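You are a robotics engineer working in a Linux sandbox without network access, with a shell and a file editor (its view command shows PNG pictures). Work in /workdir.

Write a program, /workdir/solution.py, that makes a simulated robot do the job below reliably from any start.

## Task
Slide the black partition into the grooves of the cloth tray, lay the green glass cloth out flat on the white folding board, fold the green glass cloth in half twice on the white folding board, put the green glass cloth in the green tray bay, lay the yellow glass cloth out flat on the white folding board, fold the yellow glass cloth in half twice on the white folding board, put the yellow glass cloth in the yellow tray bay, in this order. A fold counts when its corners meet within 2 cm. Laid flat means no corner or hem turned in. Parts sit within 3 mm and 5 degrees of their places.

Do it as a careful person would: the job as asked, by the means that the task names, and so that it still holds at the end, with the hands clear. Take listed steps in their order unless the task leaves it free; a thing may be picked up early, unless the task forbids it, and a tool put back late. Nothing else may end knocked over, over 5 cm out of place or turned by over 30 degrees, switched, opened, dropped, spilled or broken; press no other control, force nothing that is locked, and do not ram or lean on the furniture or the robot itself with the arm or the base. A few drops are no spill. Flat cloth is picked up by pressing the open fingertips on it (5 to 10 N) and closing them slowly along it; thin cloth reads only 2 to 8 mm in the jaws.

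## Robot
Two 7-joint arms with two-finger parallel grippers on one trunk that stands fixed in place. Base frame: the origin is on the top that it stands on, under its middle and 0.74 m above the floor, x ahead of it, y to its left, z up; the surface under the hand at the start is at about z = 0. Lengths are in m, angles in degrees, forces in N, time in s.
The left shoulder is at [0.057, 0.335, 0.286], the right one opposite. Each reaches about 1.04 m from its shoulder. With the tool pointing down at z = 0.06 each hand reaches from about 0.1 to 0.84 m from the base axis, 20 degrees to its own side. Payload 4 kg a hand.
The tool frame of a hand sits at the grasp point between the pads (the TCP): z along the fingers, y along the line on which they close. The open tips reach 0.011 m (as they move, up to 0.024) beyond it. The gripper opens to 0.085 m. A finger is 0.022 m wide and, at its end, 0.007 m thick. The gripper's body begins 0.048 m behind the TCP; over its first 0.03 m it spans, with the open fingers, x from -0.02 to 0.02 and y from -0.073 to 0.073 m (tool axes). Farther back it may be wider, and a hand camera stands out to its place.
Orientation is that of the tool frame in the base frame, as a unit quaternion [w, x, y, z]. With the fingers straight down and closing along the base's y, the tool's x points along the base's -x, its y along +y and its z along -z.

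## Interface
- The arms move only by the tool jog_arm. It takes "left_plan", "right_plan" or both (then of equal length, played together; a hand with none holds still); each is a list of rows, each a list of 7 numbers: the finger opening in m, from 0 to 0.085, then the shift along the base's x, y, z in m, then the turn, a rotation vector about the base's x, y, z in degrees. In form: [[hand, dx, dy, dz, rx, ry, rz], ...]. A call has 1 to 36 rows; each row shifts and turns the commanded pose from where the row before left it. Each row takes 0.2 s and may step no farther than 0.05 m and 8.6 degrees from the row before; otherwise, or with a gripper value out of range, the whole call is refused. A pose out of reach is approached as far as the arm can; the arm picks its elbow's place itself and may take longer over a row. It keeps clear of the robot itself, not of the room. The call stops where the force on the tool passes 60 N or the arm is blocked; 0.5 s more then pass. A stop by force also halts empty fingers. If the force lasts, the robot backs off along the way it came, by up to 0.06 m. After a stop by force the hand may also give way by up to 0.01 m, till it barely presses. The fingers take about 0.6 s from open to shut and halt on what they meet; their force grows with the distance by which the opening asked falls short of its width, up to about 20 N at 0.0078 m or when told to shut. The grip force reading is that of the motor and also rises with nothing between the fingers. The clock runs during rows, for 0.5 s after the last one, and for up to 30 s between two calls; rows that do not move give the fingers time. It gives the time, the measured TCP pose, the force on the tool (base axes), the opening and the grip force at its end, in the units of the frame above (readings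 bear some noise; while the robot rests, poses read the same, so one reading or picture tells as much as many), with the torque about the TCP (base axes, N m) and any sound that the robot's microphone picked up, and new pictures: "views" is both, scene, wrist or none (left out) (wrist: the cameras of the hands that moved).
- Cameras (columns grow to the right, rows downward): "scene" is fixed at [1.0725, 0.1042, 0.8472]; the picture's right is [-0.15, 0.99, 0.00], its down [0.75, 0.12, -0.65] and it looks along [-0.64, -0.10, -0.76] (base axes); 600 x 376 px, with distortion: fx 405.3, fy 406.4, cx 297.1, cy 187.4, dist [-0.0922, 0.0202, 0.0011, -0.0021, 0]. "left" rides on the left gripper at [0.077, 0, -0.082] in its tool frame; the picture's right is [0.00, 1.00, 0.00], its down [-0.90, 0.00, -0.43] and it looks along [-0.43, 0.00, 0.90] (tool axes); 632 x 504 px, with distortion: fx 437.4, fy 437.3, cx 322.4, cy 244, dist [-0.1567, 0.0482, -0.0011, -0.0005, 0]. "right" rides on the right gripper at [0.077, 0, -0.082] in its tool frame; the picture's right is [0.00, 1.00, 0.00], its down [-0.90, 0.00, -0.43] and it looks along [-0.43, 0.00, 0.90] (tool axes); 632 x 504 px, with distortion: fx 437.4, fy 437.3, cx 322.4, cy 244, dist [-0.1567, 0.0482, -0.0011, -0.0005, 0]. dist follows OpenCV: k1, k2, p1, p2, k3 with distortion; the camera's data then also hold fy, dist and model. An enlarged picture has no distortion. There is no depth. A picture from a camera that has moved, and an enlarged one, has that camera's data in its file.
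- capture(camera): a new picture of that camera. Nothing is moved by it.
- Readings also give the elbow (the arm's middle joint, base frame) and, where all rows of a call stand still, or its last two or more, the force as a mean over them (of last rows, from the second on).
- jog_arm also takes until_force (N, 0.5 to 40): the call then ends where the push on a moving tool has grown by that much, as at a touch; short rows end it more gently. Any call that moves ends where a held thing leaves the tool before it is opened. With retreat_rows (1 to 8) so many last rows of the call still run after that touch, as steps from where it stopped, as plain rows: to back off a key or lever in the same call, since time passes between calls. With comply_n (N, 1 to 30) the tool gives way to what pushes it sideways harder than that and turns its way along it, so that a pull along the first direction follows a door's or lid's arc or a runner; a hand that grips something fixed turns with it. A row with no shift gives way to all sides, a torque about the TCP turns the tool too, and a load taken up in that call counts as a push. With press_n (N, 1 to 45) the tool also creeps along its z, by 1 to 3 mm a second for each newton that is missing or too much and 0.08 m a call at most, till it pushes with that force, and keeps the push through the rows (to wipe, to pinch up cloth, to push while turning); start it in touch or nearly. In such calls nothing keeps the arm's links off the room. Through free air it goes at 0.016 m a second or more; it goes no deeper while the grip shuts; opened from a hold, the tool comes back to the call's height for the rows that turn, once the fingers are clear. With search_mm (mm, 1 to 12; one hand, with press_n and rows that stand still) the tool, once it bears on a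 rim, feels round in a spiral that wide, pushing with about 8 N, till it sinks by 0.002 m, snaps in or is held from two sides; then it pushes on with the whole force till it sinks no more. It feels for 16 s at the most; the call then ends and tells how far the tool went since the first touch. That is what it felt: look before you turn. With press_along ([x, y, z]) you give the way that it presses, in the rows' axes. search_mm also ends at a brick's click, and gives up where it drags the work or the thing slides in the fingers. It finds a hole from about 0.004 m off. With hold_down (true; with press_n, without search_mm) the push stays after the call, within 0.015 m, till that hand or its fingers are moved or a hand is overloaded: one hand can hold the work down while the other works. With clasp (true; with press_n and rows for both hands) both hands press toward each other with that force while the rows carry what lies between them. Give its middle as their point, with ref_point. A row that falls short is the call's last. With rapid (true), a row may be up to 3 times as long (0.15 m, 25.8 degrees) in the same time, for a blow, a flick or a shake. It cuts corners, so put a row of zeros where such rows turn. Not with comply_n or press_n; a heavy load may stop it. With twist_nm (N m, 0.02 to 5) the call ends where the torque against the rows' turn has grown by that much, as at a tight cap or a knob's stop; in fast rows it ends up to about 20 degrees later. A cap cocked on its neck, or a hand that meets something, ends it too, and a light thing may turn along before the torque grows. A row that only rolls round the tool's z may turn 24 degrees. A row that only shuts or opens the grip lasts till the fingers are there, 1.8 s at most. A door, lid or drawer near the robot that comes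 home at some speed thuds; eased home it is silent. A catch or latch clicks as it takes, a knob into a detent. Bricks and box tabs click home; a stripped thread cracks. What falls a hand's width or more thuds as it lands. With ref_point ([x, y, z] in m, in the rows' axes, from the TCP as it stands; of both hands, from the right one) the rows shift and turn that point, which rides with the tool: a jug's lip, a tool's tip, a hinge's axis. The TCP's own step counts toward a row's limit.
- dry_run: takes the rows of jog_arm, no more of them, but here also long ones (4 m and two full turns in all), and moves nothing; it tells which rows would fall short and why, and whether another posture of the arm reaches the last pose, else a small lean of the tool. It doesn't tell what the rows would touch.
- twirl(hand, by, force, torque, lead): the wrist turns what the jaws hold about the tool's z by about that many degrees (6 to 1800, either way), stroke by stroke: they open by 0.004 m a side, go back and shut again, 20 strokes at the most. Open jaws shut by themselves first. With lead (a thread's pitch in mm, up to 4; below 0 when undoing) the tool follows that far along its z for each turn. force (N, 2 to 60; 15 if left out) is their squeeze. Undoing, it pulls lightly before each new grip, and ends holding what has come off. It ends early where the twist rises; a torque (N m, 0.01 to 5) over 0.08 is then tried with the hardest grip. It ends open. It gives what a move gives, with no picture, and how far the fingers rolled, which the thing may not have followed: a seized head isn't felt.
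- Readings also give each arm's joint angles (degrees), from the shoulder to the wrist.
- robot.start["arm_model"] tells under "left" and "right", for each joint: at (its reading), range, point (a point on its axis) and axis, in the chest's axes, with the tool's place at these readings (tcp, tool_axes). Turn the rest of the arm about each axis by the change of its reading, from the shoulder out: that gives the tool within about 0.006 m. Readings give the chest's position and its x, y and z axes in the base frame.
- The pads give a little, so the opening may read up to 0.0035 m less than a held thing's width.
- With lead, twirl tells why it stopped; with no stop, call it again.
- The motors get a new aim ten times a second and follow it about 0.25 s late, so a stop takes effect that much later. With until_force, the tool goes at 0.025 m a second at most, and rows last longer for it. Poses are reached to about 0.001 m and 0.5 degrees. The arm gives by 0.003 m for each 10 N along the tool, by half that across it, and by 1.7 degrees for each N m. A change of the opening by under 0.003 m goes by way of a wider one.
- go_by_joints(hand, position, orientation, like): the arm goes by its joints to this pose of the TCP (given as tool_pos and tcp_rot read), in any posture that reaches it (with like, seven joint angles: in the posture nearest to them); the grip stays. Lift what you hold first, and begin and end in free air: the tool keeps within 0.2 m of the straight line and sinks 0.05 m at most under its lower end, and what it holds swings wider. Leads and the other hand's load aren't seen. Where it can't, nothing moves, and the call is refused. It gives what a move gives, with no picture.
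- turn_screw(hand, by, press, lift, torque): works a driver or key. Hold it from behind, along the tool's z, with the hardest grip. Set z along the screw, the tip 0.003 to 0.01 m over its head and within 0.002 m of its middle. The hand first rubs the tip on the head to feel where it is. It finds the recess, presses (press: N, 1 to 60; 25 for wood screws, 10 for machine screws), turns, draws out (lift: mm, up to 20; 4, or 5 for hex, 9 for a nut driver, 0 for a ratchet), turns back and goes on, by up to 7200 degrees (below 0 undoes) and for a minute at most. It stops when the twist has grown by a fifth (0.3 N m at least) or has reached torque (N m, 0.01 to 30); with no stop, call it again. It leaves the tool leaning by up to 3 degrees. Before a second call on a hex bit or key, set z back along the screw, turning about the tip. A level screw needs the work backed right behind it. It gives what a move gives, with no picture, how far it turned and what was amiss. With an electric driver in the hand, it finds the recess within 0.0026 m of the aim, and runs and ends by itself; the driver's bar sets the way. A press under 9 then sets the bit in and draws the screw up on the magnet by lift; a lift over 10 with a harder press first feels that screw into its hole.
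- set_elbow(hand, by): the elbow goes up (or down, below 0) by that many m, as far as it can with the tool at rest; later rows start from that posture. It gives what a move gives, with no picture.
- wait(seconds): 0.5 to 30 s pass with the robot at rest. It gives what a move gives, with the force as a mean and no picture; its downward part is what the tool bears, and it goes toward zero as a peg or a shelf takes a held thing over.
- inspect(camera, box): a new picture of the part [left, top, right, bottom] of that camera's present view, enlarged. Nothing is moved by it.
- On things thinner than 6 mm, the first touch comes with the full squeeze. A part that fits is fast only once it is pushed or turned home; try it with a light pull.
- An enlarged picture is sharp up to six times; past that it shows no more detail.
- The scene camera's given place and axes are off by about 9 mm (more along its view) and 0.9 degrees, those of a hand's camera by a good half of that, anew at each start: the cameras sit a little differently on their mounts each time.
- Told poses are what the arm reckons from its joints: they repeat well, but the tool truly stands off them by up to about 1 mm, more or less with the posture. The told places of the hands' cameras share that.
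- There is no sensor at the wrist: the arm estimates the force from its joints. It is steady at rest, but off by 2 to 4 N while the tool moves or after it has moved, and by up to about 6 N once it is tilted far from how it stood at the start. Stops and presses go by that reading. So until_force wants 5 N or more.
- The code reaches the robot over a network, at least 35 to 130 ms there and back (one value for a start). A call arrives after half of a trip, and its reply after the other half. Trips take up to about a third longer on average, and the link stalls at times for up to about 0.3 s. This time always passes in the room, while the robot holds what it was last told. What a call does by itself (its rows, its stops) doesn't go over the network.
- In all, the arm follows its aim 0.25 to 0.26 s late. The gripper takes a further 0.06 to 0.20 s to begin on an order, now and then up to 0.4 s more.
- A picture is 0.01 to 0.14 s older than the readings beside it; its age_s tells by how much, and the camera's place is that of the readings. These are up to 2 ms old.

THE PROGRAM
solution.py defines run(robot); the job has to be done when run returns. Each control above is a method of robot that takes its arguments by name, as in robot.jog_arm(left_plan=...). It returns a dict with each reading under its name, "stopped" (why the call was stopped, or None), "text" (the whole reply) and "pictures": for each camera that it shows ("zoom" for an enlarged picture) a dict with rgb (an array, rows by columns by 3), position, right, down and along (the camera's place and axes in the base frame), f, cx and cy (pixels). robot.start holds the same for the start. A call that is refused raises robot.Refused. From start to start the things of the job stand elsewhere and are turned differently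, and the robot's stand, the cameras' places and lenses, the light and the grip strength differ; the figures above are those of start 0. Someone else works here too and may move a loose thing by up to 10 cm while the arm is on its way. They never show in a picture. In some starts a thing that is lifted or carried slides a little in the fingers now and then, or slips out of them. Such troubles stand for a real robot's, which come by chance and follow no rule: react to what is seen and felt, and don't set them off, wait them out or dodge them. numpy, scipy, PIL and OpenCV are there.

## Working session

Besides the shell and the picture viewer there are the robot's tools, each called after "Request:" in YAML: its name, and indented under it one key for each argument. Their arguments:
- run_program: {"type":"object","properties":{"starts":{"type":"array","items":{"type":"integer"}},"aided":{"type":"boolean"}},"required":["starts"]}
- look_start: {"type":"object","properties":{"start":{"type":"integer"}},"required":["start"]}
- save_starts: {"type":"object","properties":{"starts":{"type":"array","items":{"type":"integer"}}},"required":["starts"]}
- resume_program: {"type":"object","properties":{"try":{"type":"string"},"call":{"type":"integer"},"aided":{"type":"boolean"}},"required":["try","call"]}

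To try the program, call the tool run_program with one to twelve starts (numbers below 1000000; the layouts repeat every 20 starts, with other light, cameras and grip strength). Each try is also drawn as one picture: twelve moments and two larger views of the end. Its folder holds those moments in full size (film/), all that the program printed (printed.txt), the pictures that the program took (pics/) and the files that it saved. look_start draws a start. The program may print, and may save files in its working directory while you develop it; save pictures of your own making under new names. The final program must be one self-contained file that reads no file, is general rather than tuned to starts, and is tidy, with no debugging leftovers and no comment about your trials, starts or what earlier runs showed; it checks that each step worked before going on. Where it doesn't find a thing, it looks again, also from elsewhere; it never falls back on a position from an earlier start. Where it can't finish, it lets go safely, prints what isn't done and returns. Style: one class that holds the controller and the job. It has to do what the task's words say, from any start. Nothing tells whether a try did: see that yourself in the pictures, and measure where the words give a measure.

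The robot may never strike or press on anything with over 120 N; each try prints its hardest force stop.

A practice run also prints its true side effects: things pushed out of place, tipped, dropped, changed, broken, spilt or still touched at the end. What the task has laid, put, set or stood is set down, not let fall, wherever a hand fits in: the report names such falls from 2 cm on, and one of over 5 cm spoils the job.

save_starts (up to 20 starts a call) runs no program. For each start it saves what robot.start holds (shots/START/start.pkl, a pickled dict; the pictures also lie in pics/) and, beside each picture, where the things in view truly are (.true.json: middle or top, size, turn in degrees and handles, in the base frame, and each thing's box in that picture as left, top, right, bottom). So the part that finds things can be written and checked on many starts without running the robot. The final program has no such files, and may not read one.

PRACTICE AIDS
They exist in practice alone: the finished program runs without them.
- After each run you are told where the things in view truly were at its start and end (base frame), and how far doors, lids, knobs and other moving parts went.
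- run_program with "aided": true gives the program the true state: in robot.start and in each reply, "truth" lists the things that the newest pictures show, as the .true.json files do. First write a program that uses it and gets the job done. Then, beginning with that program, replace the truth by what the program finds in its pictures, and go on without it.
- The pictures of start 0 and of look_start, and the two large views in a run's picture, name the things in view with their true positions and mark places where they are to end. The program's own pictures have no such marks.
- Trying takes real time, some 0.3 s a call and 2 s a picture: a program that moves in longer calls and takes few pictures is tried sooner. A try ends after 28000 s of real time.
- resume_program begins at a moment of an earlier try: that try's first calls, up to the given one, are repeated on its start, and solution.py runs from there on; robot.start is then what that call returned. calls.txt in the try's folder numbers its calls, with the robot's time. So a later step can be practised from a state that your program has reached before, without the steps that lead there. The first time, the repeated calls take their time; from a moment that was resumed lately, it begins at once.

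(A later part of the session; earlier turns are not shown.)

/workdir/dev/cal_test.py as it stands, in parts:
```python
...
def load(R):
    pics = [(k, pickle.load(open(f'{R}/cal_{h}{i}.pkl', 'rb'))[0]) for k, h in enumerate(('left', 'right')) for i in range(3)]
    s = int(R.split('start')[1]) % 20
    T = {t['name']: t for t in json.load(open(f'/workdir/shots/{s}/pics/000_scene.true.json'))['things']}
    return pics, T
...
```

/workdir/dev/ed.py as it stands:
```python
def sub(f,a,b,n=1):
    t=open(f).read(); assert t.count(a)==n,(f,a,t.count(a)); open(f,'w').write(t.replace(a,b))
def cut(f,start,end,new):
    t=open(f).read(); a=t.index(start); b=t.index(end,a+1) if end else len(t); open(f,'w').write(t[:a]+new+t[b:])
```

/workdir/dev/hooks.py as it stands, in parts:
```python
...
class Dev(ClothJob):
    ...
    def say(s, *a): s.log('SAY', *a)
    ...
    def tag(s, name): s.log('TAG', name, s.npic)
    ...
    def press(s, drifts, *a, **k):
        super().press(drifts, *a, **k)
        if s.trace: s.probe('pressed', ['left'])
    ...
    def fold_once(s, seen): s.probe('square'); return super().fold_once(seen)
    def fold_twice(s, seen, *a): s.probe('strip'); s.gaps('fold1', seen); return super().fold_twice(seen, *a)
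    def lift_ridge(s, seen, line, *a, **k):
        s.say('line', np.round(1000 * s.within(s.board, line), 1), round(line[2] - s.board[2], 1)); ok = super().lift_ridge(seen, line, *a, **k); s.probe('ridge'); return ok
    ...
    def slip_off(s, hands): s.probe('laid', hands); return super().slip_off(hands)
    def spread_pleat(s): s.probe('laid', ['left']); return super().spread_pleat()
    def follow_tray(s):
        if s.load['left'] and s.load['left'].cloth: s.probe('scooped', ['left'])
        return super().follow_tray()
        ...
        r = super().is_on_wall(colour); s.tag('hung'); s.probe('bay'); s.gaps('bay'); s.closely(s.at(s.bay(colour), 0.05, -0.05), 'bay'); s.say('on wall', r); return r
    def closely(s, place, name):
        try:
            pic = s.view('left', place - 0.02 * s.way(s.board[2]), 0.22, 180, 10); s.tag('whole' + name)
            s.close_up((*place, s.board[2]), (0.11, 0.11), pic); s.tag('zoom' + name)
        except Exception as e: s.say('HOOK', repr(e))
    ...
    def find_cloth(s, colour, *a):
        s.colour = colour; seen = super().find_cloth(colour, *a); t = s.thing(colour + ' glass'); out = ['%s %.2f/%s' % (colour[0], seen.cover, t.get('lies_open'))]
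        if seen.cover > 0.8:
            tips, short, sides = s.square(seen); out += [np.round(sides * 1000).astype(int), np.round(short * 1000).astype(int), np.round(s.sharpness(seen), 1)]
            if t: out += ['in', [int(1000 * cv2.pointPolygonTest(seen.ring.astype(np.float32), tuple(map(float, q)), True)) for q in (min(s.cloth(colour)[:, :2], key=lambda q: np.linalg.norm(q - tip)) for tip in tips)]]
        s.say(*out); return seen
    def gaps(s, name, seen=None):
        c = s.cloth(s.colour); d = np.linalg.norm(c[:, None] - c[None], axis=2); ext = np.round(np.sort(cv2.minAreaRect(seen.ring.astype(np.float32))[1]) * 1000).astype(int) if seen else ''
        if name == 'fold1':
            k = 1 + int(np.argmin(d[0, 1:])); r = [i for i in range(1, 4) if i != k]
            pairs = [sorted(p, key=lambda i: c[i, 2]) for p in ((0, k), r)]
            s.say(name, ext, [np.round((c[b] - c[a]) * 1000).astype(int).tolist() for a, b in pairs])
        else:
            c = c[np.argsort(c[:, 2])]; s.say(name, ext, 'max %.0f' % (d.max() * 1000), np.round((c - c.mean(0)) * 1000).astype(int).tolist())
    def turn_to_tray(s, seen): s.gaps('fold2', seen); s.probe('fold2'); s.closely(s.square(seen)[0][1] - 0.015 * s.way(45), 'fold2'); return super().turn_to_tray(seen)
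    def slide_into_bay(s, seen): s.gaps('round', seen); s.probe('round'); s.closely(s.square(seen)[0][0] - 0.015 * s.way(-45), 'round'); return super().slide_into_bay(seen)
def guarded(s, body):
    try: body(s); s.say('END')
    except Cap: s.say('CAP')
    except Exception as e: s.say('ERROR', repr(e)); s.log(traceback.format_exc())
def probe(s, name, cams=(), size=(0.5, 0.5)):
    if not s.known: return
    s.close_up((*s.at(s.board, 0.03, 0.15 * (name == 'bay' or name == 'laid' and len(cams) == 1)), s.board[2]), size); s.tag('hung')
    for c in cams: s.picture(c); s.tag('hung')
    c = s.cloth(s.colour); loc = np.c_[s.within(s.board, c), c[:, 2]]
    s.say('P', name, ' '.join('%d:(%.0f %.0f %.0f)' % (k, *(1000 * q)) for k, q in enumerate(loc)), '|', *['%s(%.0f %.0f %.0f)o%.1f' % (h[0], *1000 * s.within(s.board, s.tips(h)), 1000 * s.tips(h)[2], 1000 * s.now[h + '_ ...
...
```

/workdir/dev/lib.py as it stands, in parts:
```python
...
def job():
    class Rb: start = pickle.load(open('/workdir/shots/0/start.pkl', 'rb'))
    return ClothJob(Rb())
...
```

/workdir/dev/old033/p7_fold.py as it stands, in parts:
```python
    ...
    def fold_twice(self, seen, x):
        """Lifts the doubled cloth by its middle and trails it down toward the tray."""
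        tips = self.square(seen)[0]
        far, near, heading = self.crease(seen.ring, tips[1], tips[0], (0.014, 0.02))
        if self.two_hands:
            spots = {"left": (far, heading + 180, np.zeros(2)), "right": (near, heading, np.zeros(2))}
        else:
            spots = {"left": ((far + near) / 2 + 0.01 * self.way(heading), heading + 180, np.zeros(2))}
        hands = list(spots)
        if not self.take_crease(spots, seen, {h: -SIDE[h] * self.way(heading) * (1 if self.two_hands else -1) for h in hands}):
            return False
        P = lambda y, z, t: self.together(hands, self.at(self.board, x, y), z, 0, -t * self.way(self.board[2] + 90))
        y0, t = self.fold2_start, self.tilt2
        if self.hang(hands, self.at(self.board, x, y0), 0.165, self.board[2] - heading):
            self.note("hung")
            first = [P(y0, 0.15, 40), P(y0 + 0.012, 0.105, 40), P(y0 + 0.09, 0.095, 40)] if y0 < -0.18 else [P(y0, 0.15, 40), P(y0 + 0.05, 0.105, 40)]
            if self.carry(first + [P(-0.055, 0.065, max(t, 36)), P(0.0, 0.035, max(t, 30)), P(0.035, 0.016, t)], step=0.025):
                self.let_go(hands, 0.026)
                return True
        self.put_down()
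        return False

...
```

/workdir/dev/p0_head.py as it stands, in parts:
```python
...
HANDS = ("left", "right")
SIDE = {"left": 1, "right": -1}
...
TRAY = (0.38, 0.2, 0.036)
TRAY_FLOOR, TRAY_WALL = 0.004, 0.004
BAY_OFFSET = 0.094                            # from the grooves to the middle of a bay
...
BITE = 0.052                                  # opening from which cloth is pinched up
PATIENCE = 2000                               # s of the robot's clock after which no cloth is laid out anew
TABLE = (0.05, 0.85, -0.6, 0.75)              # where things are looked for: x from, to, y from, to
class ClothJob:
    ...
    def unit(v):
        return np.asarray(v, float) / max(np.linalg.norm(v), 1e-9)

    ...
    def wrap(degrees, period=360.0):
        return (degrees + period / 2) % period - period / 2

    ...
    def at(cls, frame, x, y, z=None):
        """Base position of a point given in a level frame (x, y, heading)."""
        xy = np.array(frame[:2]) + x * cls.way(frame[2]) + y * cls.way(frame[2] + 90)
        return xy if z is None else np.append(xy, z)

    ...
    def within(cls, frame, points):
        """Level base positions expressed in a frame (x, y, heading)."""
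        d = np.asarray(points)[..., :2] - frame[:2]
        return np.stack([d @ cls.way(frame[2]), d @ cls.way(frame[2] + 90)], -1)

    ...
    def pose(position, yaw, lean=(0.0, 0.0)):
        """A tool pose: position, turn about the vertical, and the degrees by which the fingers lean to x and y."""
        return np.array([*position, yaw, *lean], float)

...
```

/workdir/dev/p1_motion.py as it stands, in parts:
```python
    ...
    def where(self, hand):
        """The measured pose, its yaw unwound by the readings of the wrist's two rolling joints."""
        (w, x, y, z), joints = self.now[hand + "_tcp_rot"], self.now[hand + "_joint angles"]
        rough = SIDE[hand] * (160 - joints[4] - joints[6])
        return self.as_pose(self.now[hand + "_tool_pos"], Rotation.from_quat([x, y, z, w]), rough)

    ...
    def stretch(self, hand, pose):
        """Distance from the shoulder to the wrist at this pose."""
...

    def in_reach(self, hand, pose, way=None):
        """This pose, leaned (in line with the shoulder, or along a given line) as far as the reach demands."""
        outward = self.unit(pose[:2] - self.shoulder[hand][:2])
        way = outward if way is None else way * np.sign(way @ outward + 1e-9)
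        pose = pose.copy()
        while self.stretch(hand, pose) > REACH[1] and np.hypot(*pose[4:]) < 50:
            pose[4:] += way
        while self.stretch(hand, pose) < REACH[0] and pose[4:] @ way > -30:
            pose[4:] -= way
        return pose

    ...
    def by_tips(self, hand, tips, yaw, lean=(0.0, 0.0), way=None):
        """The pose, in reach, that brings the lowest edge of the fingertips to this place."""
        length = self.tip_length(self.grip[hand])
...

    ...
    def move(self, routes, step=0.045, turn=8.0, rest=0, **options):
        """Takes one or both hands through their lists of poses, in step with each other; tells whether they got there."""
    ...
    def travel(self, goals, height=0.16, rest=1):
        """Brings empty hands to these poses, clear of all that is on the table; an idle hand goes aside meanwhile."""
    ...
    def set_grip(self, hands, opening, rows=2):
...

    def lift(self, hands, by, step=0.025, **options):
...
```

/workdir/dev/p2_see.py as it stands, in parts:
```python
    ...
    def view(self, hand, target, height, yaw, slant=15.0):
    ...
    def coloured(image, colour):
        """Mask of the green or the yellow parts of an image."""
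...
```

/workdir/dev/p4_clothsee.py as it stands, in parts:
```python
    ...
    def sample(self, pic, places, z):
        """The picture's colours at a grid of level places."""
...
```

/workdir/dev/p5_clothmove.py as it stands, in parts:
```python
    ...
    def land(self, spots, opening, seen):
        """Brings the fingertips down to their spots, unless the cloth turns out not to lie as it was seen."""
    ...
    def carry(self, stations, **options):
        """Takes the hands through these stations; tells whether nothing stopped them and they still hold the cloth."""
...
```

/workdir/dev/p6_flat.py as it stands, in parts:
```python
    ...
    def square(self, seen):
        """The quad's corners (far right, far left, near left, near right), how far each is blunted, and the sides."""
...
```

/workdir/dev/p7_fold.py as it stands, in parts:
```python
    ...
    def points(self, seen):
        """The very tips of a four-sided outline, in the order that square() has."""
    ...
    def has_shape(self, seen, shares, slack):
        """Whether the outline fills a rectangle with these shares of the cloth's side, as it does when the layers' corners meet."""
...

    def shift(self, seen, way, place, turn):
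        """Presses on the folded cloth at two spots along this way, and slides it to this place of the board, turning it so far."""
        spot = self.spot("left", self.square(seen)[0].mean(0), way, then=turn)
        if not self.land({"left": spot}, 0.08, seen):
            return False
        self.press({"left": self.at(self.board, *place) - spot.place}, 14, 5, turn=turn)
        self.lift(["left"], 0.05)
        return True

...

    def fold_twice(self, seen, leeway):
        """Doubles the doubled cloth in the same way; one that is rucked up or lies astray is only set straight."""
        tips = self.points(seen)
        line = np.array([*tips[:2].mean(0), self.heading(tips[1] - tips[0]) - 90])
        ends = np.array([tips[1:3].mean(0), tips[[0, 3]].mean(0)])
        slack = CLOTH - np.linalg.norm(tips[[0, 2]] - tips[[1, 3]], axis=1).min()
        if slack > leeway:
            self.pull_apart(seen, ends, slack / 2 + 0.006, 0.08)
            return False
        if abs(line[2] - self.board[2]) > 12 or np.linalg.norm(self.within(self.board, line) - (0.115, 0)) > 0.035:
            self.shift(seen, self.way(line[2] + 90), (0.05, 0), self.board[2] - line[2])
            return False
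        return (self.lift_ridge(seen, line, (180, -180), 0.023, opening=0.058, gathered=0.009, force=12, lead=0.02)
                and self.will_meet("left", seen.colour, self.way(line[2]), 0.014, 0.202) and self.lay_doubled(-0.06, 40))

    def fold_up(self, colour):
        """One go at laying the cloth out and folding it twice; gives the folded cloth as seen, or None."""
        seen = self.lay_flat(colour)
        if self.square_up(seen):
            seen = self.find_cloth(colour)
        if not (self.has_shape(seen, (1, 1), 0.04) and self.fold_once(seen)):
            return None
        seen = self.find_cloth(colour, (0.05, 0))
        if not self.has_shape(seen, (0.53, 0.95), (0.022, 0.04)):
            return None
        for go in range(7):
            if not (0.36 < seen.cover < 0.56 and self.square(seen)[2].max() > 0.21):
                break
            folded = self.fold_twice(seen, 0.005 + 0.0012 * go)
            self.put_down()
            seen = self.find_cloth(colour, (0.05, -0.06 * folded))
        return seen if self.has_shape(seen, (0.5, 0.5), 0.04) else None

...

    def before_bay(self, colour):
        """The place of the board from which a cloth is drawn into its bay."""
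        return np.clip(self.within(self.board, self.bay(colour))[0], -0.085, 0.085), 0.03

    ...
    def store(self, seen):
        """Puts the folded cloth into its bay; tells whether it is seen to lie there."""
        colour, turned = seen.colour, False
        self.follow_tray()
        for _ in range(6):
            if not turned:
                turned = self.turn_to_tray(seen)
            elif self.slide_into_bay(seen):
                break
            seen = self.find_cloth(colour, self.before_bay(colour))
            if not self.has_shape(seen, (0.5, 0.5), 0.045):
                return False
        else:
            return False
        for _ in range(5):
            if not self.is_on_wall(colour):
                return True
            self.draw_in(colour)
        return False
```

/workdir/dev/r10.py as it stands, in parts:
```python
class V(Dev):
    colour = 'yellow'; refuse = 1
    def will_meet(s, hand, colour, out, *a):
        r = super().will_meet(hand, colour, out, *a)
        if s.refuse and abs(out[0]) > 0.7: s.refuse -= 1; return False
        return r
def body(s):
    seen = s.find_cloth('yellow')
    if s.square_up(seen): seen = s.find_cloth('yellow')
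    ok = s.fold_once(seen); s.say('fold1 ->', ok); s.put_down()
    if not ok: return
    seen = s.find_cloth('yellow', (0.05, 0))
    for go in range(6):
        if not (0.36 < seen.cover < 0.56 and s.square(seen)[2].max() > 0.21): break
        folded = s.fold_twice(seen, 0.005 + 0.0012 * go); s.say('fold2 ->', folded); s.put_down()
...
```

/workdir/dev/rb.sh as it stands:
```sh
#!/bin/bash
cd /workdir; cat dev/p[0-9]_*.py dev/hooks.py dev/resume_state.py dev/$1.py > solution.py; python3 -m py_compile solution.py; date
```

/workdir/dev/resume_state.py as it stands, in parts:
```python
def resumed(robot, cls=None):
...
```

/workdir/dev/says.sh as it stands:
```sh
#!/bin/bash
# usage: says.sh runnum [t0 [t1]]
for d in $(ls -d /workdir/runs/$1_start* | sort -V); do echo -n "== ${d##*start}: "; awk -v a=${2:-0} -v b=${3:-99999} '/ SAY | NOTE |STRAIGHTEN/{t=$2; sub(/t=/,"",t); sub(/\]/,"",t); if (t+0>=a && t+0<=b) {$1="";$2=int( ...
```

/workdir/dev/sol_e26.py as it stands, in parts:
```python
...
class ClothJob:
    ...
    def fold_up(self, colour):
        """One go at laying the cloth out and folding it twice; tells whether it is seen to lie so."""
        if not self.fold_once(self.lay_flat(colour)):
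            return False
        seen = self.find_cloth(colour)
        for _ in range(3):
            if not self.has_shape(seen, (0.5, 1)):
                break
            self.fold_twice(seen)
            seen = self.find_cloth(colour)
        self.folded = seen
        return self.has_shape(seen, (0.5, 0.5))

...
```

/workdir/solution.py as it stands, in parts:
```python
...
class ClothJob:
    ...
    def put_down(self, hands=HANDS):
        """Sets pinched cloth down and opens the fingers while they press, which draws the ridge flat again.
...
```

View /workdir/pics/m.png

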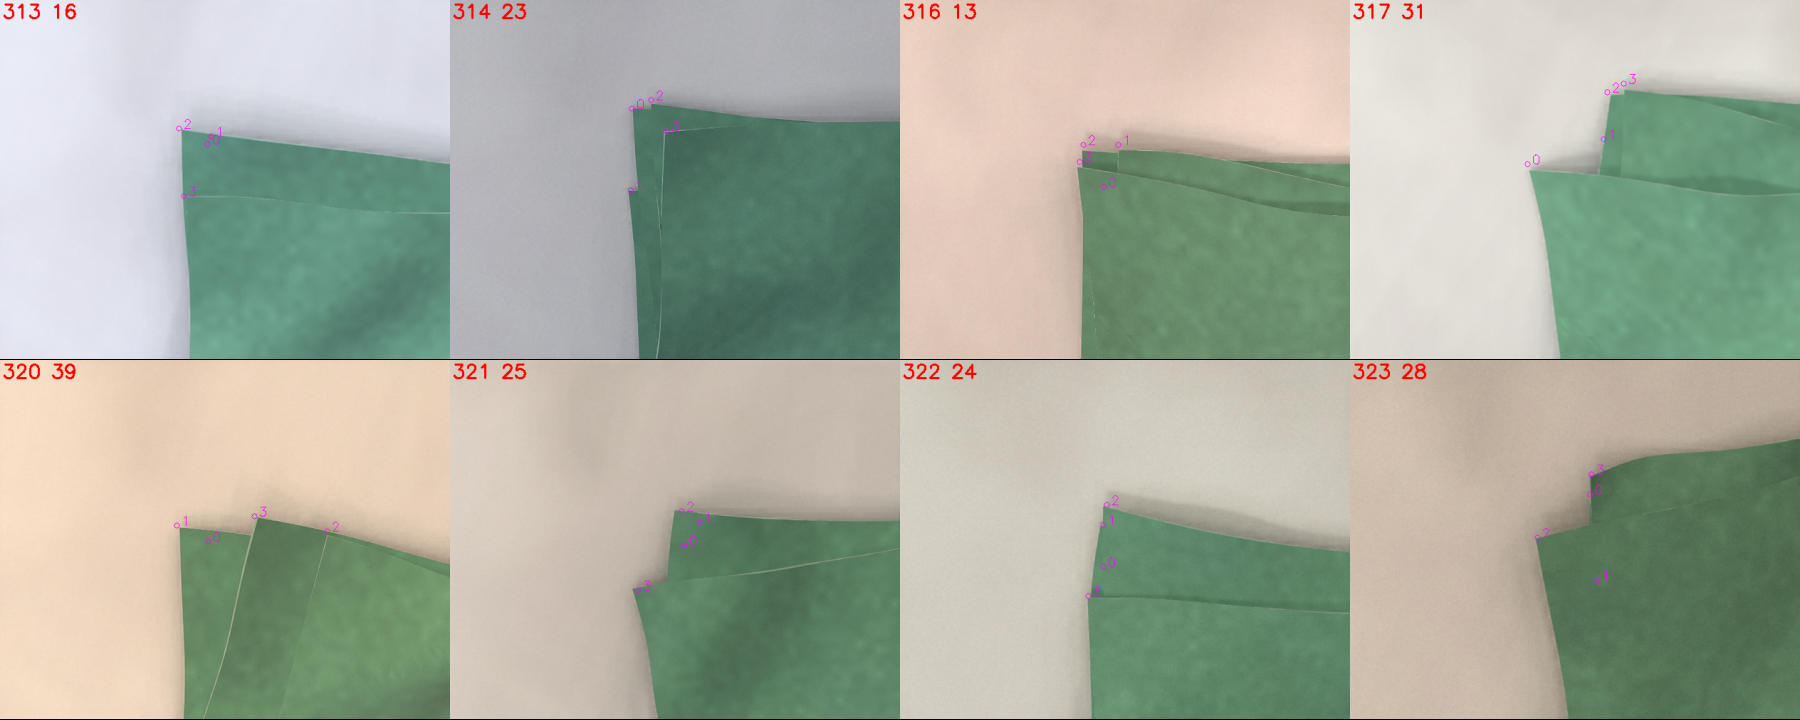

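```bash
cd /workdir/dev; mkdir -p old054; cp p[0-9]_*.py hooks.py old054/; cat > /tmp/x.py <<'EOF'
from ed import *
cut('p7_fold.py', '    def shift(self', '    def lift_ridge', '''    def shift(self, seen, start, way, place, turn):
        """Presses on the folded cloth to either side of a spot, along this way, and slides that to a place of the board, turning it so far."""
        spot = self.spot("left", start, way, then=turn)
        if self.land({"left": spot}, 0.08, seen):
            self.press({"left": self.at(self.board, *place) - start}, 14, 5, turn=turn)
            self.lift(["left"], 0.05)

''')
sub('p7_fold.py', "self.shift(seen, self.way(line[2] + 90), (0.05, 0)", "self.shift(seen, tips.mean(0), self.way(line[2] + 90), (0.05, 0)")
cut('p7_fold.py', '    def before_bay', None, '''    def hang_out(self, seen):
        """Slides the folded cloth until its corners stand out over the table's far edge; tells whether they did so already."""
        tips = self.points(seen)
        ahead = self.heading(tips[0] + tips[1] - tips[2] - tips[3])
        corner, turn = self.within(self.board, tips[1]), self.wrap(self.board[2] - ahead)
        if abs(corner[0] - self.edge - OVERHANG) < 0.011 and abs(corner[1]) < 0.08 and abs(turn) < 12:
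            return True
        start = self.at((*tips[1], ahead), -0.108, -0.07)
        self.shift(seen, start, self.way(ahead + 90), (self.edge + OVERHANG - 0.108, -0.07), turn)
        return False

    def clamp_corners(self, seen):
        """Takes all four corners from the side, with one finger under them, so that the layers can't shift while they are carried."""
        corner = self.within(self.board, self.points(seen)[1])
        tips = self.at(self.board, max(corner[0] - 0.018, self.edge + 0.027), corner[1] - 0.03, 0.0)
        self.grip["left"] = 0.065
        grasp = self.by_tips("left", tips, self.board[2] + 180, 50 * self.way(self.board[2] - 90), self.way(self.board[2]))
        beside, above = (grasp + [*0.06 * self.way(self.board[2] + 90), z, 0, 0, 0] for z in (0.0, 0.06))
        if not (self.travel({"left": above}, height=0.12) and self.move({"left": [beside, grasp]}, step=0.012, until_force=12)):
            self.move({"left": [beside, above]}, step=0.02)
            return False
        self.grip["left"] = 0.0
        closed = self.by_tips("left", tips, grasp[3], grasp[4:], self.way(self.board[2]))
        self.move({"left": [closed]}, step=0.004, rest=2)
        if self.now["left_opening"] < 0.0025:
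            self.set_grip(["left"], 0.05)
            self.move({"left": [beside, above]}, step=0.02)
            return False
        self.load["left"] = SimpleNamespace(cloth=True, opening=0.03, stay=0.0)
        return True

    def by_corner(self, frame, x, y, z, aside, back):
        """A pose for the hand that holds the corners: over this place of a frame, the fingers leaning aside and back from the diagonal."""
        lean = aside * self.way(frame[2] - 45) + back * self.way(frame[2] - 135)
        return {"left": self.by_tips("left", self.at(frame, x, y, z), frame[2] + 140, lean)}

    def lay_in_bay(self, colour):
        """Lifts the cloth by its corners and lays it into its bay along the diagonal; tells whether it stayed in the fingers."""
        x, y = self.within(self.board, self.tips("left"))
        if not self.carry([{"left": self.where("left") + [-0.008, -0.008, 0.05, 0, 0, 0]},
                           self.by_corner(self.board, x - 0.05, y - 0.05, 0.14, 35, 30),
                           self.by_corner(self.board, x - 0.09, y - 0.03, 0.24, 35, 20)], step=0.025):
            return False
        self.follow_tray()
        bay = self.bay(colour)
        path = ((0.2, 0.25, 35, 20), (0.125, 0.19, 35, 25), (0.07, 0.13, 30, 30), (0.025, 0.07, 25, 30), (0.0, 0.024, 20, 30))
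        if not self.carry([self.by_corner(bay, 0.052 - before / 2 ** 0.5, 0.04 - before / 2 ** 0.5, *rest) for before, *rest in path], step=0.025):
            return False
        self.slip_off(["left"])
        return True

    def off_walls(self, colour):
        """The way in which the cloth has to be drawn to come off the walls of its bay; nothing if it lies on none."""
        bay = self.bay(colour)
        pic, way = self.view("left", bay, 0.38, 180, 10), np.zeros(2)
        outward = np.sign(self.within(bay, self.tray)[0]) * -90 + 90
        for heading, reach in ((90, TRAY[1] / 2), (-90, TRAY[1] / 2), (180 - outward, TRAY[0] / 2 - BAY_OFFSET)):
            wall = (*bay[:2], bay[2] + heading)
            top = self.at(wall, reach - np.linspace(0.001, 0.003, 5)[:, None], np.linspace(-0.08, 0.08, 80)[:, None, None])
            way -= self.way(wall[2]) * (self.coloured(self.sample(pic, top, TRAY[2]), colour).mean() > 0.1)
        return way

    def draw_in(self, colour, way):
        """Presses on a cloth that lies partly in its bay and draws it this way."""
        bay, self.grip["left"] = self.bay(colour), 0.06
        down = self.by_tips("left", np.append(bay[:2] - 0.025 * way, TRAY_FLOOR + 0.01), bay[2] + 180)
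        if self.travel({"left": down + [0, 0, 0.07, 0, 0, 0]}):
            self.move({"left": [down]}, step=0.005, until_force=6)
            self.press({"left": 0.02 * way}, 4)
            self.lift(["left"], 0.08)

    def store(self, seen):
        """Puts the folded cloth into its bay; tells whether it is seen to lie there."""
        colour = seen.colour
        self.follow_tray()
        for _ in range(6):
            if self.hang_out(seen) and self.clamp_corners(seen):
                break
            seen = self.find_cloth(colour, (0.15, -0.07))
            if not self.has_shape(seen, (0.5, 0.5), 0.045):
                return False
        else:
            return False
        if not self.lay_in_bay(colour):
            return False
        for _ in range(4):
            way = self.off_walls(colour)
            if not way.any():
                return True
            self.draw_in(colour, way)
        return False

''')
sub('p7_fold.py', '''        outward = np.sign(self.within(bay, self.tray)[0]) * -90 + 90
        for heading, reach in ((90, TRAY[1] / 2), (-90, TRAY[1] / 2), (180 - outward, TRAY[0] / 2 - BAY_OFFSET)):
            wall = (*bay[:2], bay[2] + heading)
''', '''        for heading, reach in ((bay[2] + 90, TRAY[1] / 2), (bay[2] - 90, TRAY[1] / 2),
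                               (self.heading(bay[:2] - self.tray[:2]), TRAY[0] / 2 - BAY_OFFSET)):
            wall = (*bay[:2], heading)
''')
sub('p7_fold.py', "self.way(wall[2]) * (", "self.way(heading) * (")
sub('p0_head.py', "PATIENCE = 2000 ", "OVERHANG = 0.048                              # how far a folded cloth stands out over the table's edge to be taken\nPATIENCE = 2000 ")
cut('hooks.py', "    def spread_pleat", "    def closely", '''    def carry(s, stations, **k):
        if not s.storing: return super().carry(stations, **k)
        ok = True
        for st in stations: ok = super().carry([st], **k); s.probe('store', ['left'])
        return ok
    storing = False; stepwise = False
    def lay_in_bay(s, colour):
        s.say('clamped %.1f' % (1000 * s.now['left_opening'])); s.probe('store', ['left']); s.gaps('clamp'); s.storing = s.stepwise; ok = super().lay_in_bay(colour); s.storing = False; s.say('lay_in_bay', ok); return ok
    def off_walls(s, colour):
        r = super().off_walls(colour); s.tag('hung'); s.probe('bay'); s.gaps('bay'); s.say('walls', r); return r
''')
cut('hooks.py', "    def turn_to_tray", "def guarded", '''    def store(s, seen): s.gaps('fold2', seen); s.probe('fold2'); s.closely(s.square(seen)[0][1] - 0.015 * s.way(45), 'fold2'); return super().store(seen)
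    def clamp_corners(s, seen):
        s.gaps('out', seen); s.probe('store'); ok = super().clamp_corners(seen)
        if not ok: s.say('NOCLAMP')
        return ok
''')
sub('hooks.py', "0.15 * (name == 'bay' or name == 'laid' and len(cams) == 1)), s.board[2]), size)", "0.15 * (name in ('bay', 'store') or name == 'laid' and len(cams) == 1)), s.board[2]), (0.6, 0.65) if name == 'store' else size)")
sub('r10.py', "refuse = 1", "refuse = 0; stepwise = True")
EOF
PYTHONPATH=. python3 /tmp/x.py && ./rb.sh r10; cat kin.py | head -40; cat lib.py
```

```text
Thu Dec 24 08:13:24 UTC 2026
import pickle, numpy as np
from scipy.spatial.transform import Rotation as Rot
d=pickle.load(open('/workdir/shots/0/start.pkl','rb'))
for h in ('left','right'):
    m=d['arm_model'][h]; P=np.array(m['point']); A=np.array(m['axis'])
    print(h,'upper',np.linalg.norm(P[3]-P[1]),'fore',np.linalg.norm(P[5]-P[3]),'hand',np.linalg.norm(np.array(m['tcp'])-P[5]))
import pickle, glob, json, sys, os
import numpy as np, cv2
sys.path.insert(0, '/workdir/dev')
from mont import mont
np.set_printoptions(precision=4, suppress=True, linewidth=220)
exec(''.join(open(f).read() for f in sorted(glob.glob('/workdir/dev/p[0-9]_*.py'))))
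def loadpic(f):
    p = pickle.load(open(f, 'rb')); p['rgb'] = cv2.imdecode(p['rgb'], 1); return p
def truth0(R):
    s = int(R.rstrip('/').split('start')[1]) % 20
    return {t['name']: t for t in json.load(open(f'/workdir/shots/{s}/pics/000_scene.true.json'))['things']}
def job():
    class Rb: start = pickle.load(open('/workdir/shots/0/start.pkl', 'rb'))
    return ClothJob(Rb())
def bgr(im): return np.ascontiguousarray(np.clip(im, 0, 255).astype(np.uint8)[:, :, ::-1])
```

Request:
resume_program:
  try: "038_start130"
  call: 137
  aided: true

```text
start 130: the program ran to its end; ended at 377 s after 97 calls; force stops 0; side effects: none; picture: runs/055_start130/film.png
truly, at the start (base frame, m): partition middle [0.27, 0.13, 0.03], turned 90.0 degrees; green glass cloth middle [0.563, -0.243, 0.016], its own corners [[0.557, -0.265, 0.001], [0.67, -0.226, 0.001], [0.556, -0.242, 0.003], [0.548, -0.232, 0.003]], 35% lying open; white folding board top [0.485, 0.105, 0.005], turned 90.0 degrees; green tray bay top [0.564, 0.415, 0.004], turned 90.0 degrees; yellow glass cloth middle [0.297, -0.211, 0.014], its own corners [[0.212, -0.188, 0.003], [0.322, -0.142, 0.001], [0.221, -0.256, 0.001], [0.202, -0.173, 0.001]], 30% lying open; yellow tray bay top [0.376, 0.415, 0.004], turned 90.0 degrees; cloth tray middle [0.47, 0.415, 0.018], turned 90.0 degrees
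truly, at the end (base frame, m): partition middle [0.47, 0.416, 0.034], turned 90.0 degrees; green glass cloth middle [0.563, -0.243, 0.016], its own corners [[0.557, -0.265, 0.001], [0.67, -0.226, 0.001], [0.556, -0.242, 0.003], [0.548, -0.232, 0.003]], 35% lying open; white folding board top [0.485, 0.105, 0.005], turned 90.0 degrees; green tray bay top [0.564, 0.415, 0.004], turned 90.0 degrees; yellow glass cloth middle [0.551, 0.003, 0.011], its own corners [[0.605, 0.093, 0.008], [0.604, 0.092, 0.006], [0.654, -0.073, 0.006], [0.649, -0.035, 0.008]], 37% lying open; yellow tray bay top [0.376, 0.415, 0.004], turned 90.0 degrees
```

```bash
cd /workdir/dev; ./says.sh 055 275 | tr ';' '\n'; python3 tags2.py 4 420 look,ridge,hung 274 9999 055_start130
```

```text
== 130:  275 STRAIGHTEN go_ r
 280 y 0.49/0.53
 280 P strip 0:(123 -144 8) 1:(116 136 13) 2:(117 138 7) 3:(118 -136 6) |
 280 fold1 [141 283] [[5, -8, 2], [-1, -2, 6]]
 280 line [120.8 -4.2] 0.8
 296 pinch l3.2 r2.7
 298 P ridge 0:(110 -111 7) 1:(124 92 12) 2:(124 98 6) 3:(107 -104 6) | l(103 -4 54)o3.2 r(18 -6 59)o2.7
 298 mis l [-5.6 15.2] span 197
 298 fold2 -> False
 309 y 0.42/0.46
 309 P strip 0:(113 -142 6) 1:(137 95 11) 2:(151 76 8) 3:(109 -130 6) |
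 309 fold1 [145 258] [[-4, 12, 0], [-14, 19, 3]]
 309 pull 32
 318 NOTE ['stopped in row 2 (left hand): the held thing left the tool']
 318 fold2 -> False
 321 y 0.48/0.51
 321 P strip 0:(103 -143 9) 1:(137 128 11) 2:(153 113 10) 3:(100 -144 6) |
 321 fold1 [140 282] [[3, 1, 3], [-16, 15, 1]]
 321 pull 12
 330 NOTE ['stopped in row 2 (left hand): the held thing left the tool']
 330 fold2 -> False
 333 y 0.49/0.53
 333 P strip 0:(111 -136 9) 1:(145 137 10) 2:(153 123 7) 3:(101 -142 6) |
 333 fold1 [140 282] [[10, 6, 3], [-8, 14, 3]]
 333 line [129.6 -0.8] -7.1
 353 pinch l2.4 r2.4
 354 P ridge 0:(102 -101 7) 1:(124 107 10) 2:(129 105 6) 3:(89 -108 6) | l(111 2 54)o2.4 r(29 12 59)o2.4
 354 mis l [-3.2 4.5] span 201
 366 P laid 0:(120 -12 8) 1:(119 -13 6) 2:(168 -178 6) 3:(164 -140 9) | l(0 -17 14)o2.4 r(1 -104 19)o2.4
 369 P released 0:(120 -11 8) 1:(119 -12 6) 2:(169 -177 6) 3:(164 -139 8) | l(-39 -17 61)o22.4 r(-37 -142 52)o22.4
 369 fold2 -> True
 376 y 0.33/0.37
 376 END
```

View /workdir/pics/m.png

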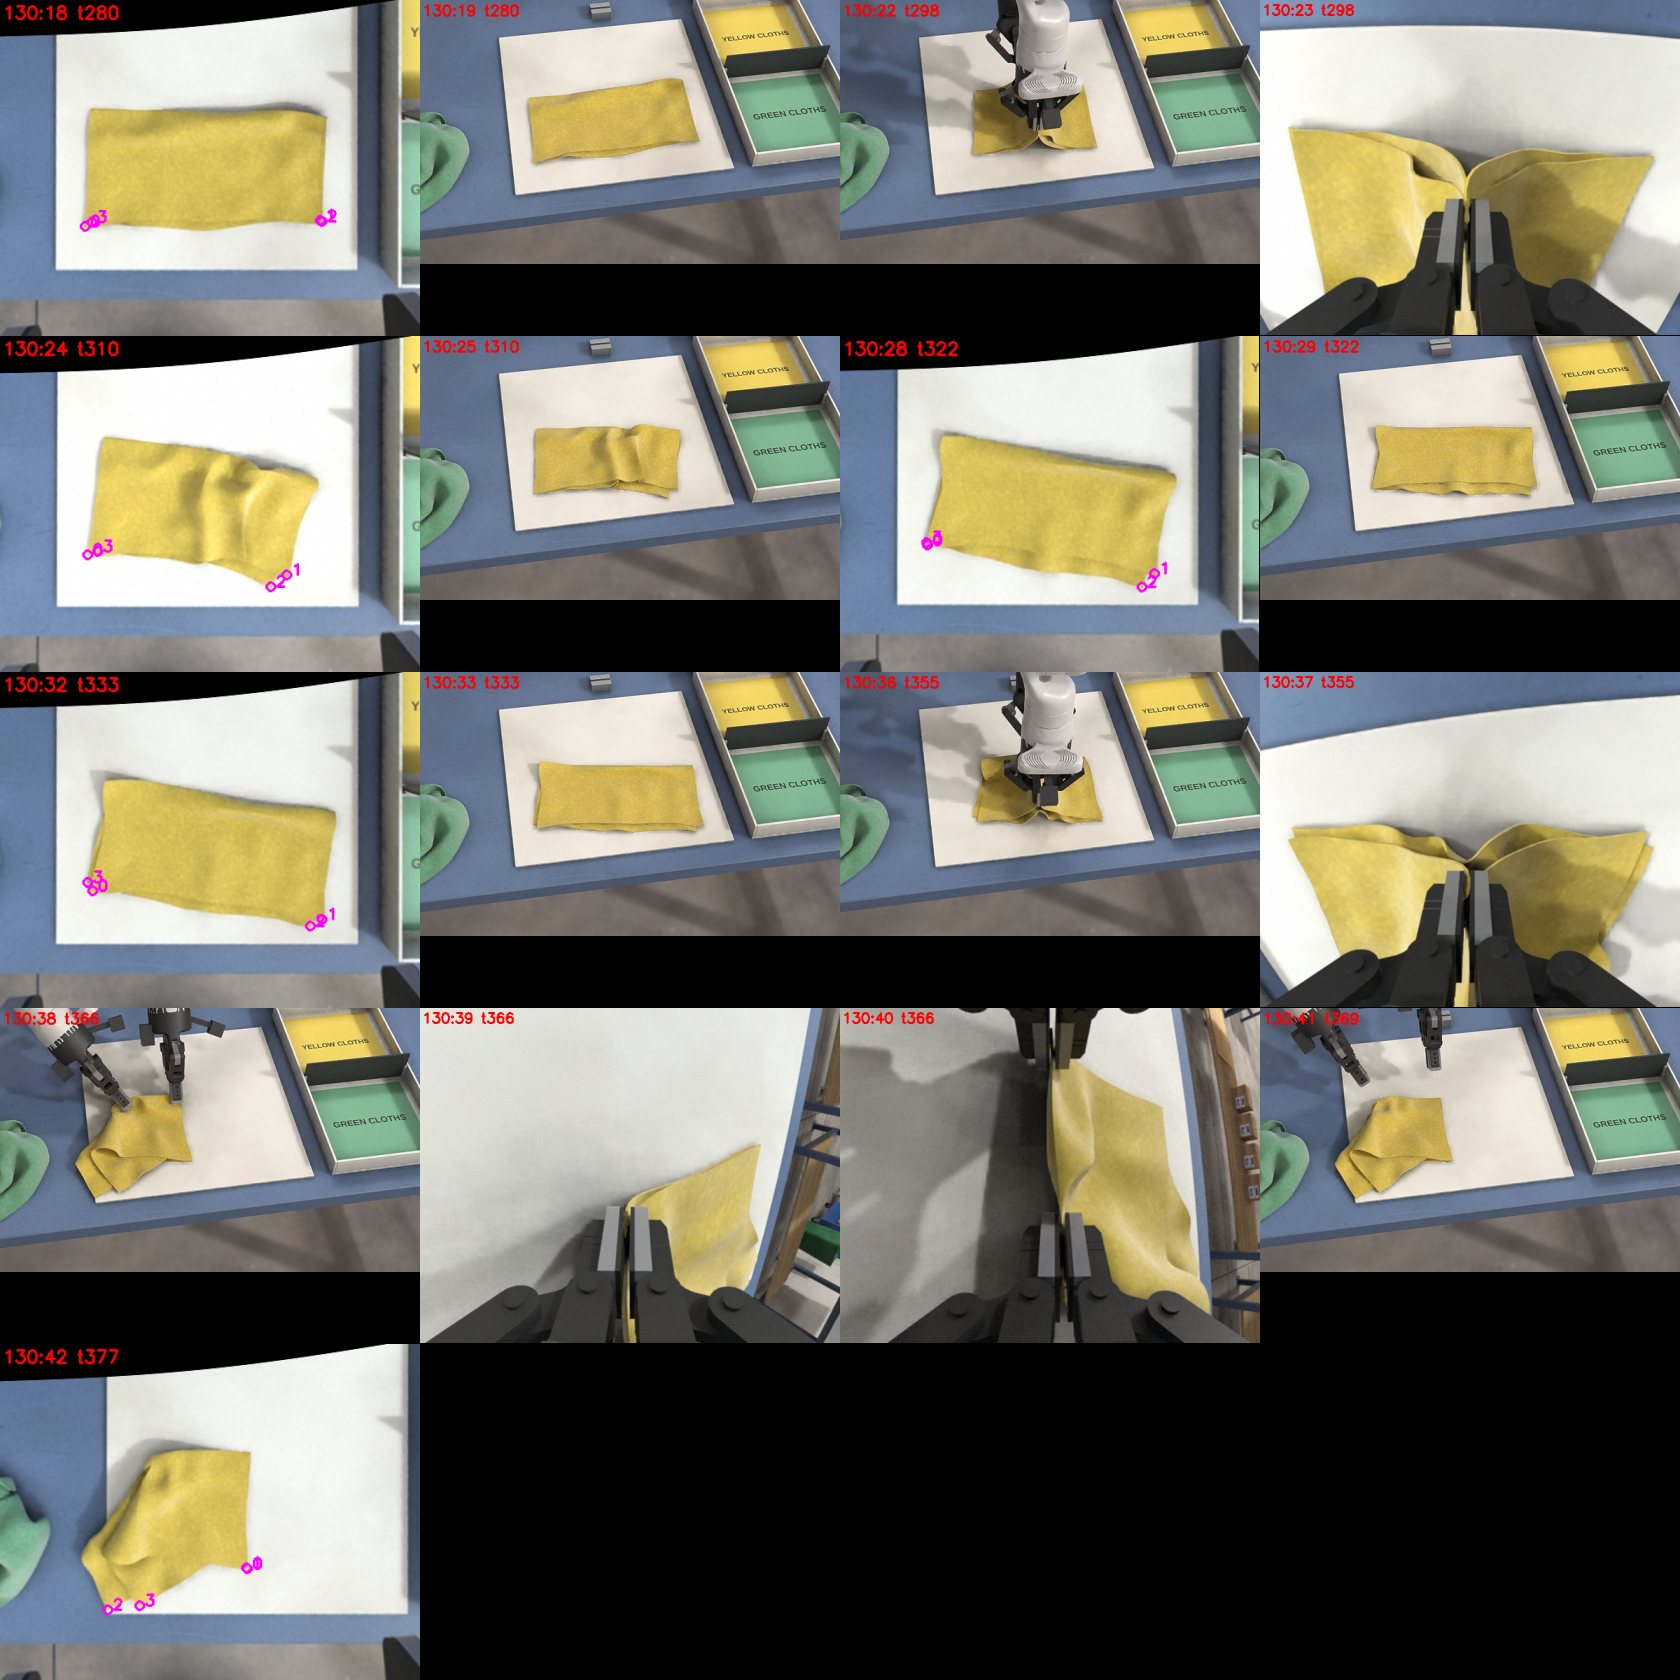

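```bash
cd /workdir/dev; cat > /tmp/x.py <<'EOF'
from ed import *
sub('p1_motion.py', "np.hypot(*pose[4:]) < 50:", "np.hypot(*pose[4:]) < 56:")
cut('p7_fold.py', '    def fold_twice(self', '    def fold_up', '''    def beside(self, hand, place, z, yaw=180.0):
        """The pose in which a hand reaches this place of the board from its own side, its fingers slanting."""
        lean = 50 * self.way(self.board[2] - SIDE[hand] * 90)
        return self.by_tips(hand, self.at(self.board, *place, z), self.board[2] + SIDE[hand] * yaw, lean, self.way(self.board[2]))

    def clamp(self, hems, least):
        """Takes cloth that stands out over the table's edge from the side, with one finger under all its layers.

        hems gives for each hand the board's y at which the cloth ends on its side; the jaws have to read at least so much."""
        def poses(opening, depth, z):
            self.grip.update({h: opening for h in hems})
            return {h: self.beside(h, (self.edge + CLAMP[0], y - SIDE[h] * depth), z) for h, y in hems.items()}

        above, level, within = poses(0.075, -0.02, 0.05), poses(0.075, -0.02, -0.016), poses(0.075, CLAMP[1] + 0.008, -0.016)
        if self.travel(above, height=0.12) and self.move({h: [level[h], within[h]] for h in hems}, step=0.012, until_force=12):
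            for stage in ((0.035, CLAMP[1] + 0.004, -0.006), (0.0, CLAMP[1], 0.0)):
                self.move({h: [pose] for h, pose in poses(*stage).items()}, step=0.005, rest=1)
            if all(self.now[h + "_opening"] > least for h in hems):
                self.load.update({h: SimpleNamespace(cloth=True, opening=0.03, stay=0.0) for h in hems})
                return True
            self.set_grip(hems, 0.05)
        self.move({h: [level[h], above[h]] for h in hems}, step=0.02)
        return False

    def fold_twice(self, seen):
        """Turns the doubled cloth until one end stands out over the table's edge, takes that end and lays it on the other."""
        tips = self.points(seen)
        length = np.linalg.norm(tips[[0, 2]] - tips[[1, 3]], axis=1).mean() - 0.002
        start, along = tips.mean(0), tips[0] + tips[3] - tips[1] - tips[2]
        for _ in range(5):
            self.shift(seen, start, along, (self.edge + OVERHANG - length / 2, -0.075), self.wrap(self.board[2] - self.heading(along)))
            seen = self.find_cloth(seen.colour, (0.11, -0.075))
            if not self.has_shape(seen, (0.53, 0.95), 0.035):
                return False
            tips = self.points(seen)
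            near, along = self.within(self.board, tips[2:]), tips[0] + tips[1] - tips[2] - tips[3]
            if np.linalg.norm(along) / 2 < 0.2:
                start, along = tips.mean(0), tips[0] + tips[3] - tips[1] - tips[2]
                continue
            start, ring = tips[2:].mean(0) + length / 2 * self.unit(along), self.within(self.board, seen.ring)
            hems = ring[np.abs(ring[:, 0] - self.edge) < 0.006, 1]
            if (np.abs(near[:, 0] + length - self.edge - OVERHANG).max() < 0.012 and len(hems)
                    and self.clamp({"left": hems.max(), "right": hems.min()}, 0.0016)):
                return self.lay_over(near, length)
        return False

    def lay_over(self, near, length):
        """Carries the clamped end of the doubled cloth, which is so long, over to its near corners (left, right) and lets go."""
        arcs = {}
        for h, (x, y) in zip(HANDS, near):
            start = self.within(self.board, self.tips(h))
            end = np.array([2 * x + length - start[0], y - SIDE[h] * CLAMP[1]])
            arcs[h] = [self.beside(h, start + gone * (end - start), z, yaw) for gone, z, yaw in
                       ((0.03, 0.025, 170), (0.2, 0.06, 140), (0.45, 0.115, 95), (0.68, 0.112, 65), (0.85, 0.082, 40), (0.96, 0.048, 25), (1, 0.026, 15))]
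        if not self.carry([dict(zip(HANDS, poses)) for poses in zip(*arcs.values())], step=0.015, rest=1):
            return False
        self.slip_off(HANDS)
        return True

''')
cut('p7_fold.py', "        for go in range(7):", "        return seen if", '''        if not self.fold_twice(seen):
            return None
        seen = self.find_cloth(colour, (0.06, -0.075))
''')
cut('p7_fold.py', '    def hang_out(self', '    def by_corner', '''    def hang_out(self, seen, first):
        """Slides the folded cloth until its four corners, which are this one of square(), stand out over the table's edge at the far left."""
        tips = np.roll(self.points(seen), 1 - first, 0)
        ahead = self.heading(tips[0] + tips[1] - tips[2] - tips[3])
        self.shift(seen, self.at((*tips[1], ahead), -0.095, -0.07), self.way(ahead + 90), (self.edge + OVERHANG - 0.095, -0.07),
                   self.wrap(self.board[2] - ahead))

''')
cut('p7_fold.py', "        for _ in range(6):\n            if self.hang_out", "        if not self.lay_in_bay", '''        first = 2
        for _ in range(5):
            self.hang_out(seen, first)
            before, seen = seen, self.find_cloth(colour, (0.17, -0.07))
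            if not self.has_shape(seen, (0.5, 0.5), 0.045):
                return False
            if self.within(self.board, seen.centre - before.centre + self.board[:2])[0] > 0.07:
                first = 1
            x, y = self.within(self.board, self.points(seen)[1])
            if first == 1 and abs(x + 0.004 - self.edge - OVERHANG) < 0.012 and self.clamp({"left": y}, 0.0025):
                break
        else:
            return False
''')
sub('p0_head.py', "PATIENCE = 2000 ", "CLAMP = (0.028, 0.03)                         # where it is taken: beyond that edge, and in from its side\nPATIENCE = 2000 ")
cut('hooks.py', "    def clamp_corners", "def guarded", '''    def clamp(s, hems, least):
        s.probe('store'); s.clamping = s.stepwise; ok = super().clamp(hems, least); s.clamping = False
        s.say('clamp' if ok else 'NOCLAMP', *['%s%.1f' % (h[0], 1000 * s.now[h + '_opening']) for h in hems], {h[0]: round(1000 * y) for h, y in hems.items()}); s.probe('store'); return ok
    clamping = False
    def move(s, routes, **k):
        ok = super().move(routes, **k)
        if s.clamping and k.get('step') in (0.012, 0.005): s.probe('store', list(routes))
        return ok
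    def lay_over(s, near, length):
        s.say('near', np.round(1000 * near).tolist(), round(1000 * length)); s.storing = s.stepwise; ok = super().lay_over(near, length); s.storing = False; s.probe('released'); return ok
''')
sub('hooks.py', "def fold_twice(s, seen, *a)", "def fold_twice(s, seen, *a)")
sub('hooks.py', "s.square(seen)[0][1] - 0.015 * s.way(45), 'fold2')", "s.square(seen)[0][2] - 0.015 * s.way(135), 'fold2')")
sub('hooks.py', "s.probe('store', ['left'])\n        return ok", "s.probe('store')\n        return ok")
sub('hooks.py', "0.15 * (name in ('bay', 'store') or name == 'laid' and len(cams) == 1)), s.board[2]), (0.6, 0.65) if name == 'store' else size)", "0.15 * (name == 'bay' or name in ('laid', 'store') and s.tips('left')[1] > s.board[1] + 0.1 and bool(s.load['left']) and not s.load['right'])), s.board[2]), (0.55, 0.55) if name == 'store' else size)")
open('r11.py', 'w').write('''class V(Dev):
    colour = 'yellow'; stepwise = True
    def will_meet(s, *a): super().will_meet(*a); return True
def body(s):
    seen = s.find_cloth('yellow')
    ok = s.fold_once(seen); s.say('fold1 ->', ok); s.put_down()
    if not ok: return
    seen = s.find_cloth('yellow', (0.05, 0))
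    folded = s.fold_twice(seen); s.say('fold2 ->', folded); s.put_down()
    seen = s.find_cloth('yellow', (0.06, -0.075))
    if s.has_shape(seen, (0.5, 0.5), 0.04): s.say('store', s.store(seen))
def run(robot):
    s = resumed(robot, V); s.cap = 420; guarded(s, body)
''')
sub('p7_fold.py', "for _ in range(5):\n            self.shift(seen, start", "for _ in range(3):\n            self.shift(seen, start")
EOF
PYTHONPATH=. python3 /tmp/x.py && ./rb.sh r11; python3 - <<'EOF'
from lib import *
J = job(); J.board = np.array([0.535, 0.155, 0]); J.edge = 0.213
for h, y in (('left', -0.03), ('right', -0.12)):
    for x in (0.241, 0.0):
        p = J.beside(h, (x, y), -0.016); print(h, p, J.stretch(h, p))
EOF
python3 -m pyflakes /workdir/solution.py 2>/dev/null | head
```

```text
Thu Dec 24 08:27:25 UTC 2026
left [  0.7752   0.1335  -0.0082 180.       5.     -50.    ] 0.7015990377358622
left [  0.535    0.1335  -0.0089 180.       0.     -50.    ] 0.4884329550778096
right [   0.7748    0.0265   -0.0079 -180.        7.       50.    ] 0.7002679881872075
right [   0.535     0.0265   -0.0089 -180.        0.       50.    ] 0.5007467808248367
```

Request:
resume_program:
  try: "038_start130"
  call: 137
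  aided: true

```text
start 130: the program ran to its end; ended at 370 s after 105 calls; force stops 0; side effects: none; picture: runs/056_start130/film.png
truly, at the start (base frame, m): partition middle [0.27, 0.13, 0.03], turned 90.0 degrees; green glass cloth middle [0.563, -0.243, 0.016], its own corners [[0.557, -0.265, 0.001], [0.67, -0.226, 0.001], [0.556, -0.242, 0.003], [0.548, -0.232, 0.003]], 35% lying open; white folding board top [0.485, 0.105, 0.005], turned 90.0 degrees; green tray bay top [0.564, 0.415, 0.004], turned 90.0 degrees; yellow glass cloth middle [0.297, -0.211, 0.014], its own corners [[0.212, -0.188, 0.003], [0.322, -0.142, 0.001], [0.221, -0.256, 0.001], [0.202, -0.173, 0.001]], 30% lying open; yellow tray bay top [0.376, 0.415, 0.004], turned 90.0 degrees; cloth tray middle [0.47, 0.415, 0.018], turned 90.0 degrees
truly, at the end (base frame, m): partition middle [0.47, 0.416, 0.034], turned 90.0 degrees; green glass cloth middle [0.563, -0.243, 0.016], its own corners [[0.557, -0.265, 0.001], [0.67, -0.226, 0.001], [0.556, -0.242, 0.003], [0.548, -0.232, 0.003]], 35% lying open; white folding board top [0.485, 0.105, 0.005], turned 90.0 degrees; green tray bay top [0.564, 0.415, 0.004], turned 90.0 degrees; yellow glass cloth middle [0.628, 0.002, -0.004], its own corners [[0.725, 0.032, -0.081], [0.522, 0.098, 0.013], [0.518, 0.099, 0.008], [0.703, 0.026, -0.079]], 44% lying open; yellow tray bay top [0.376, 0.415, 0.004], turned 90.0 degrees
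```

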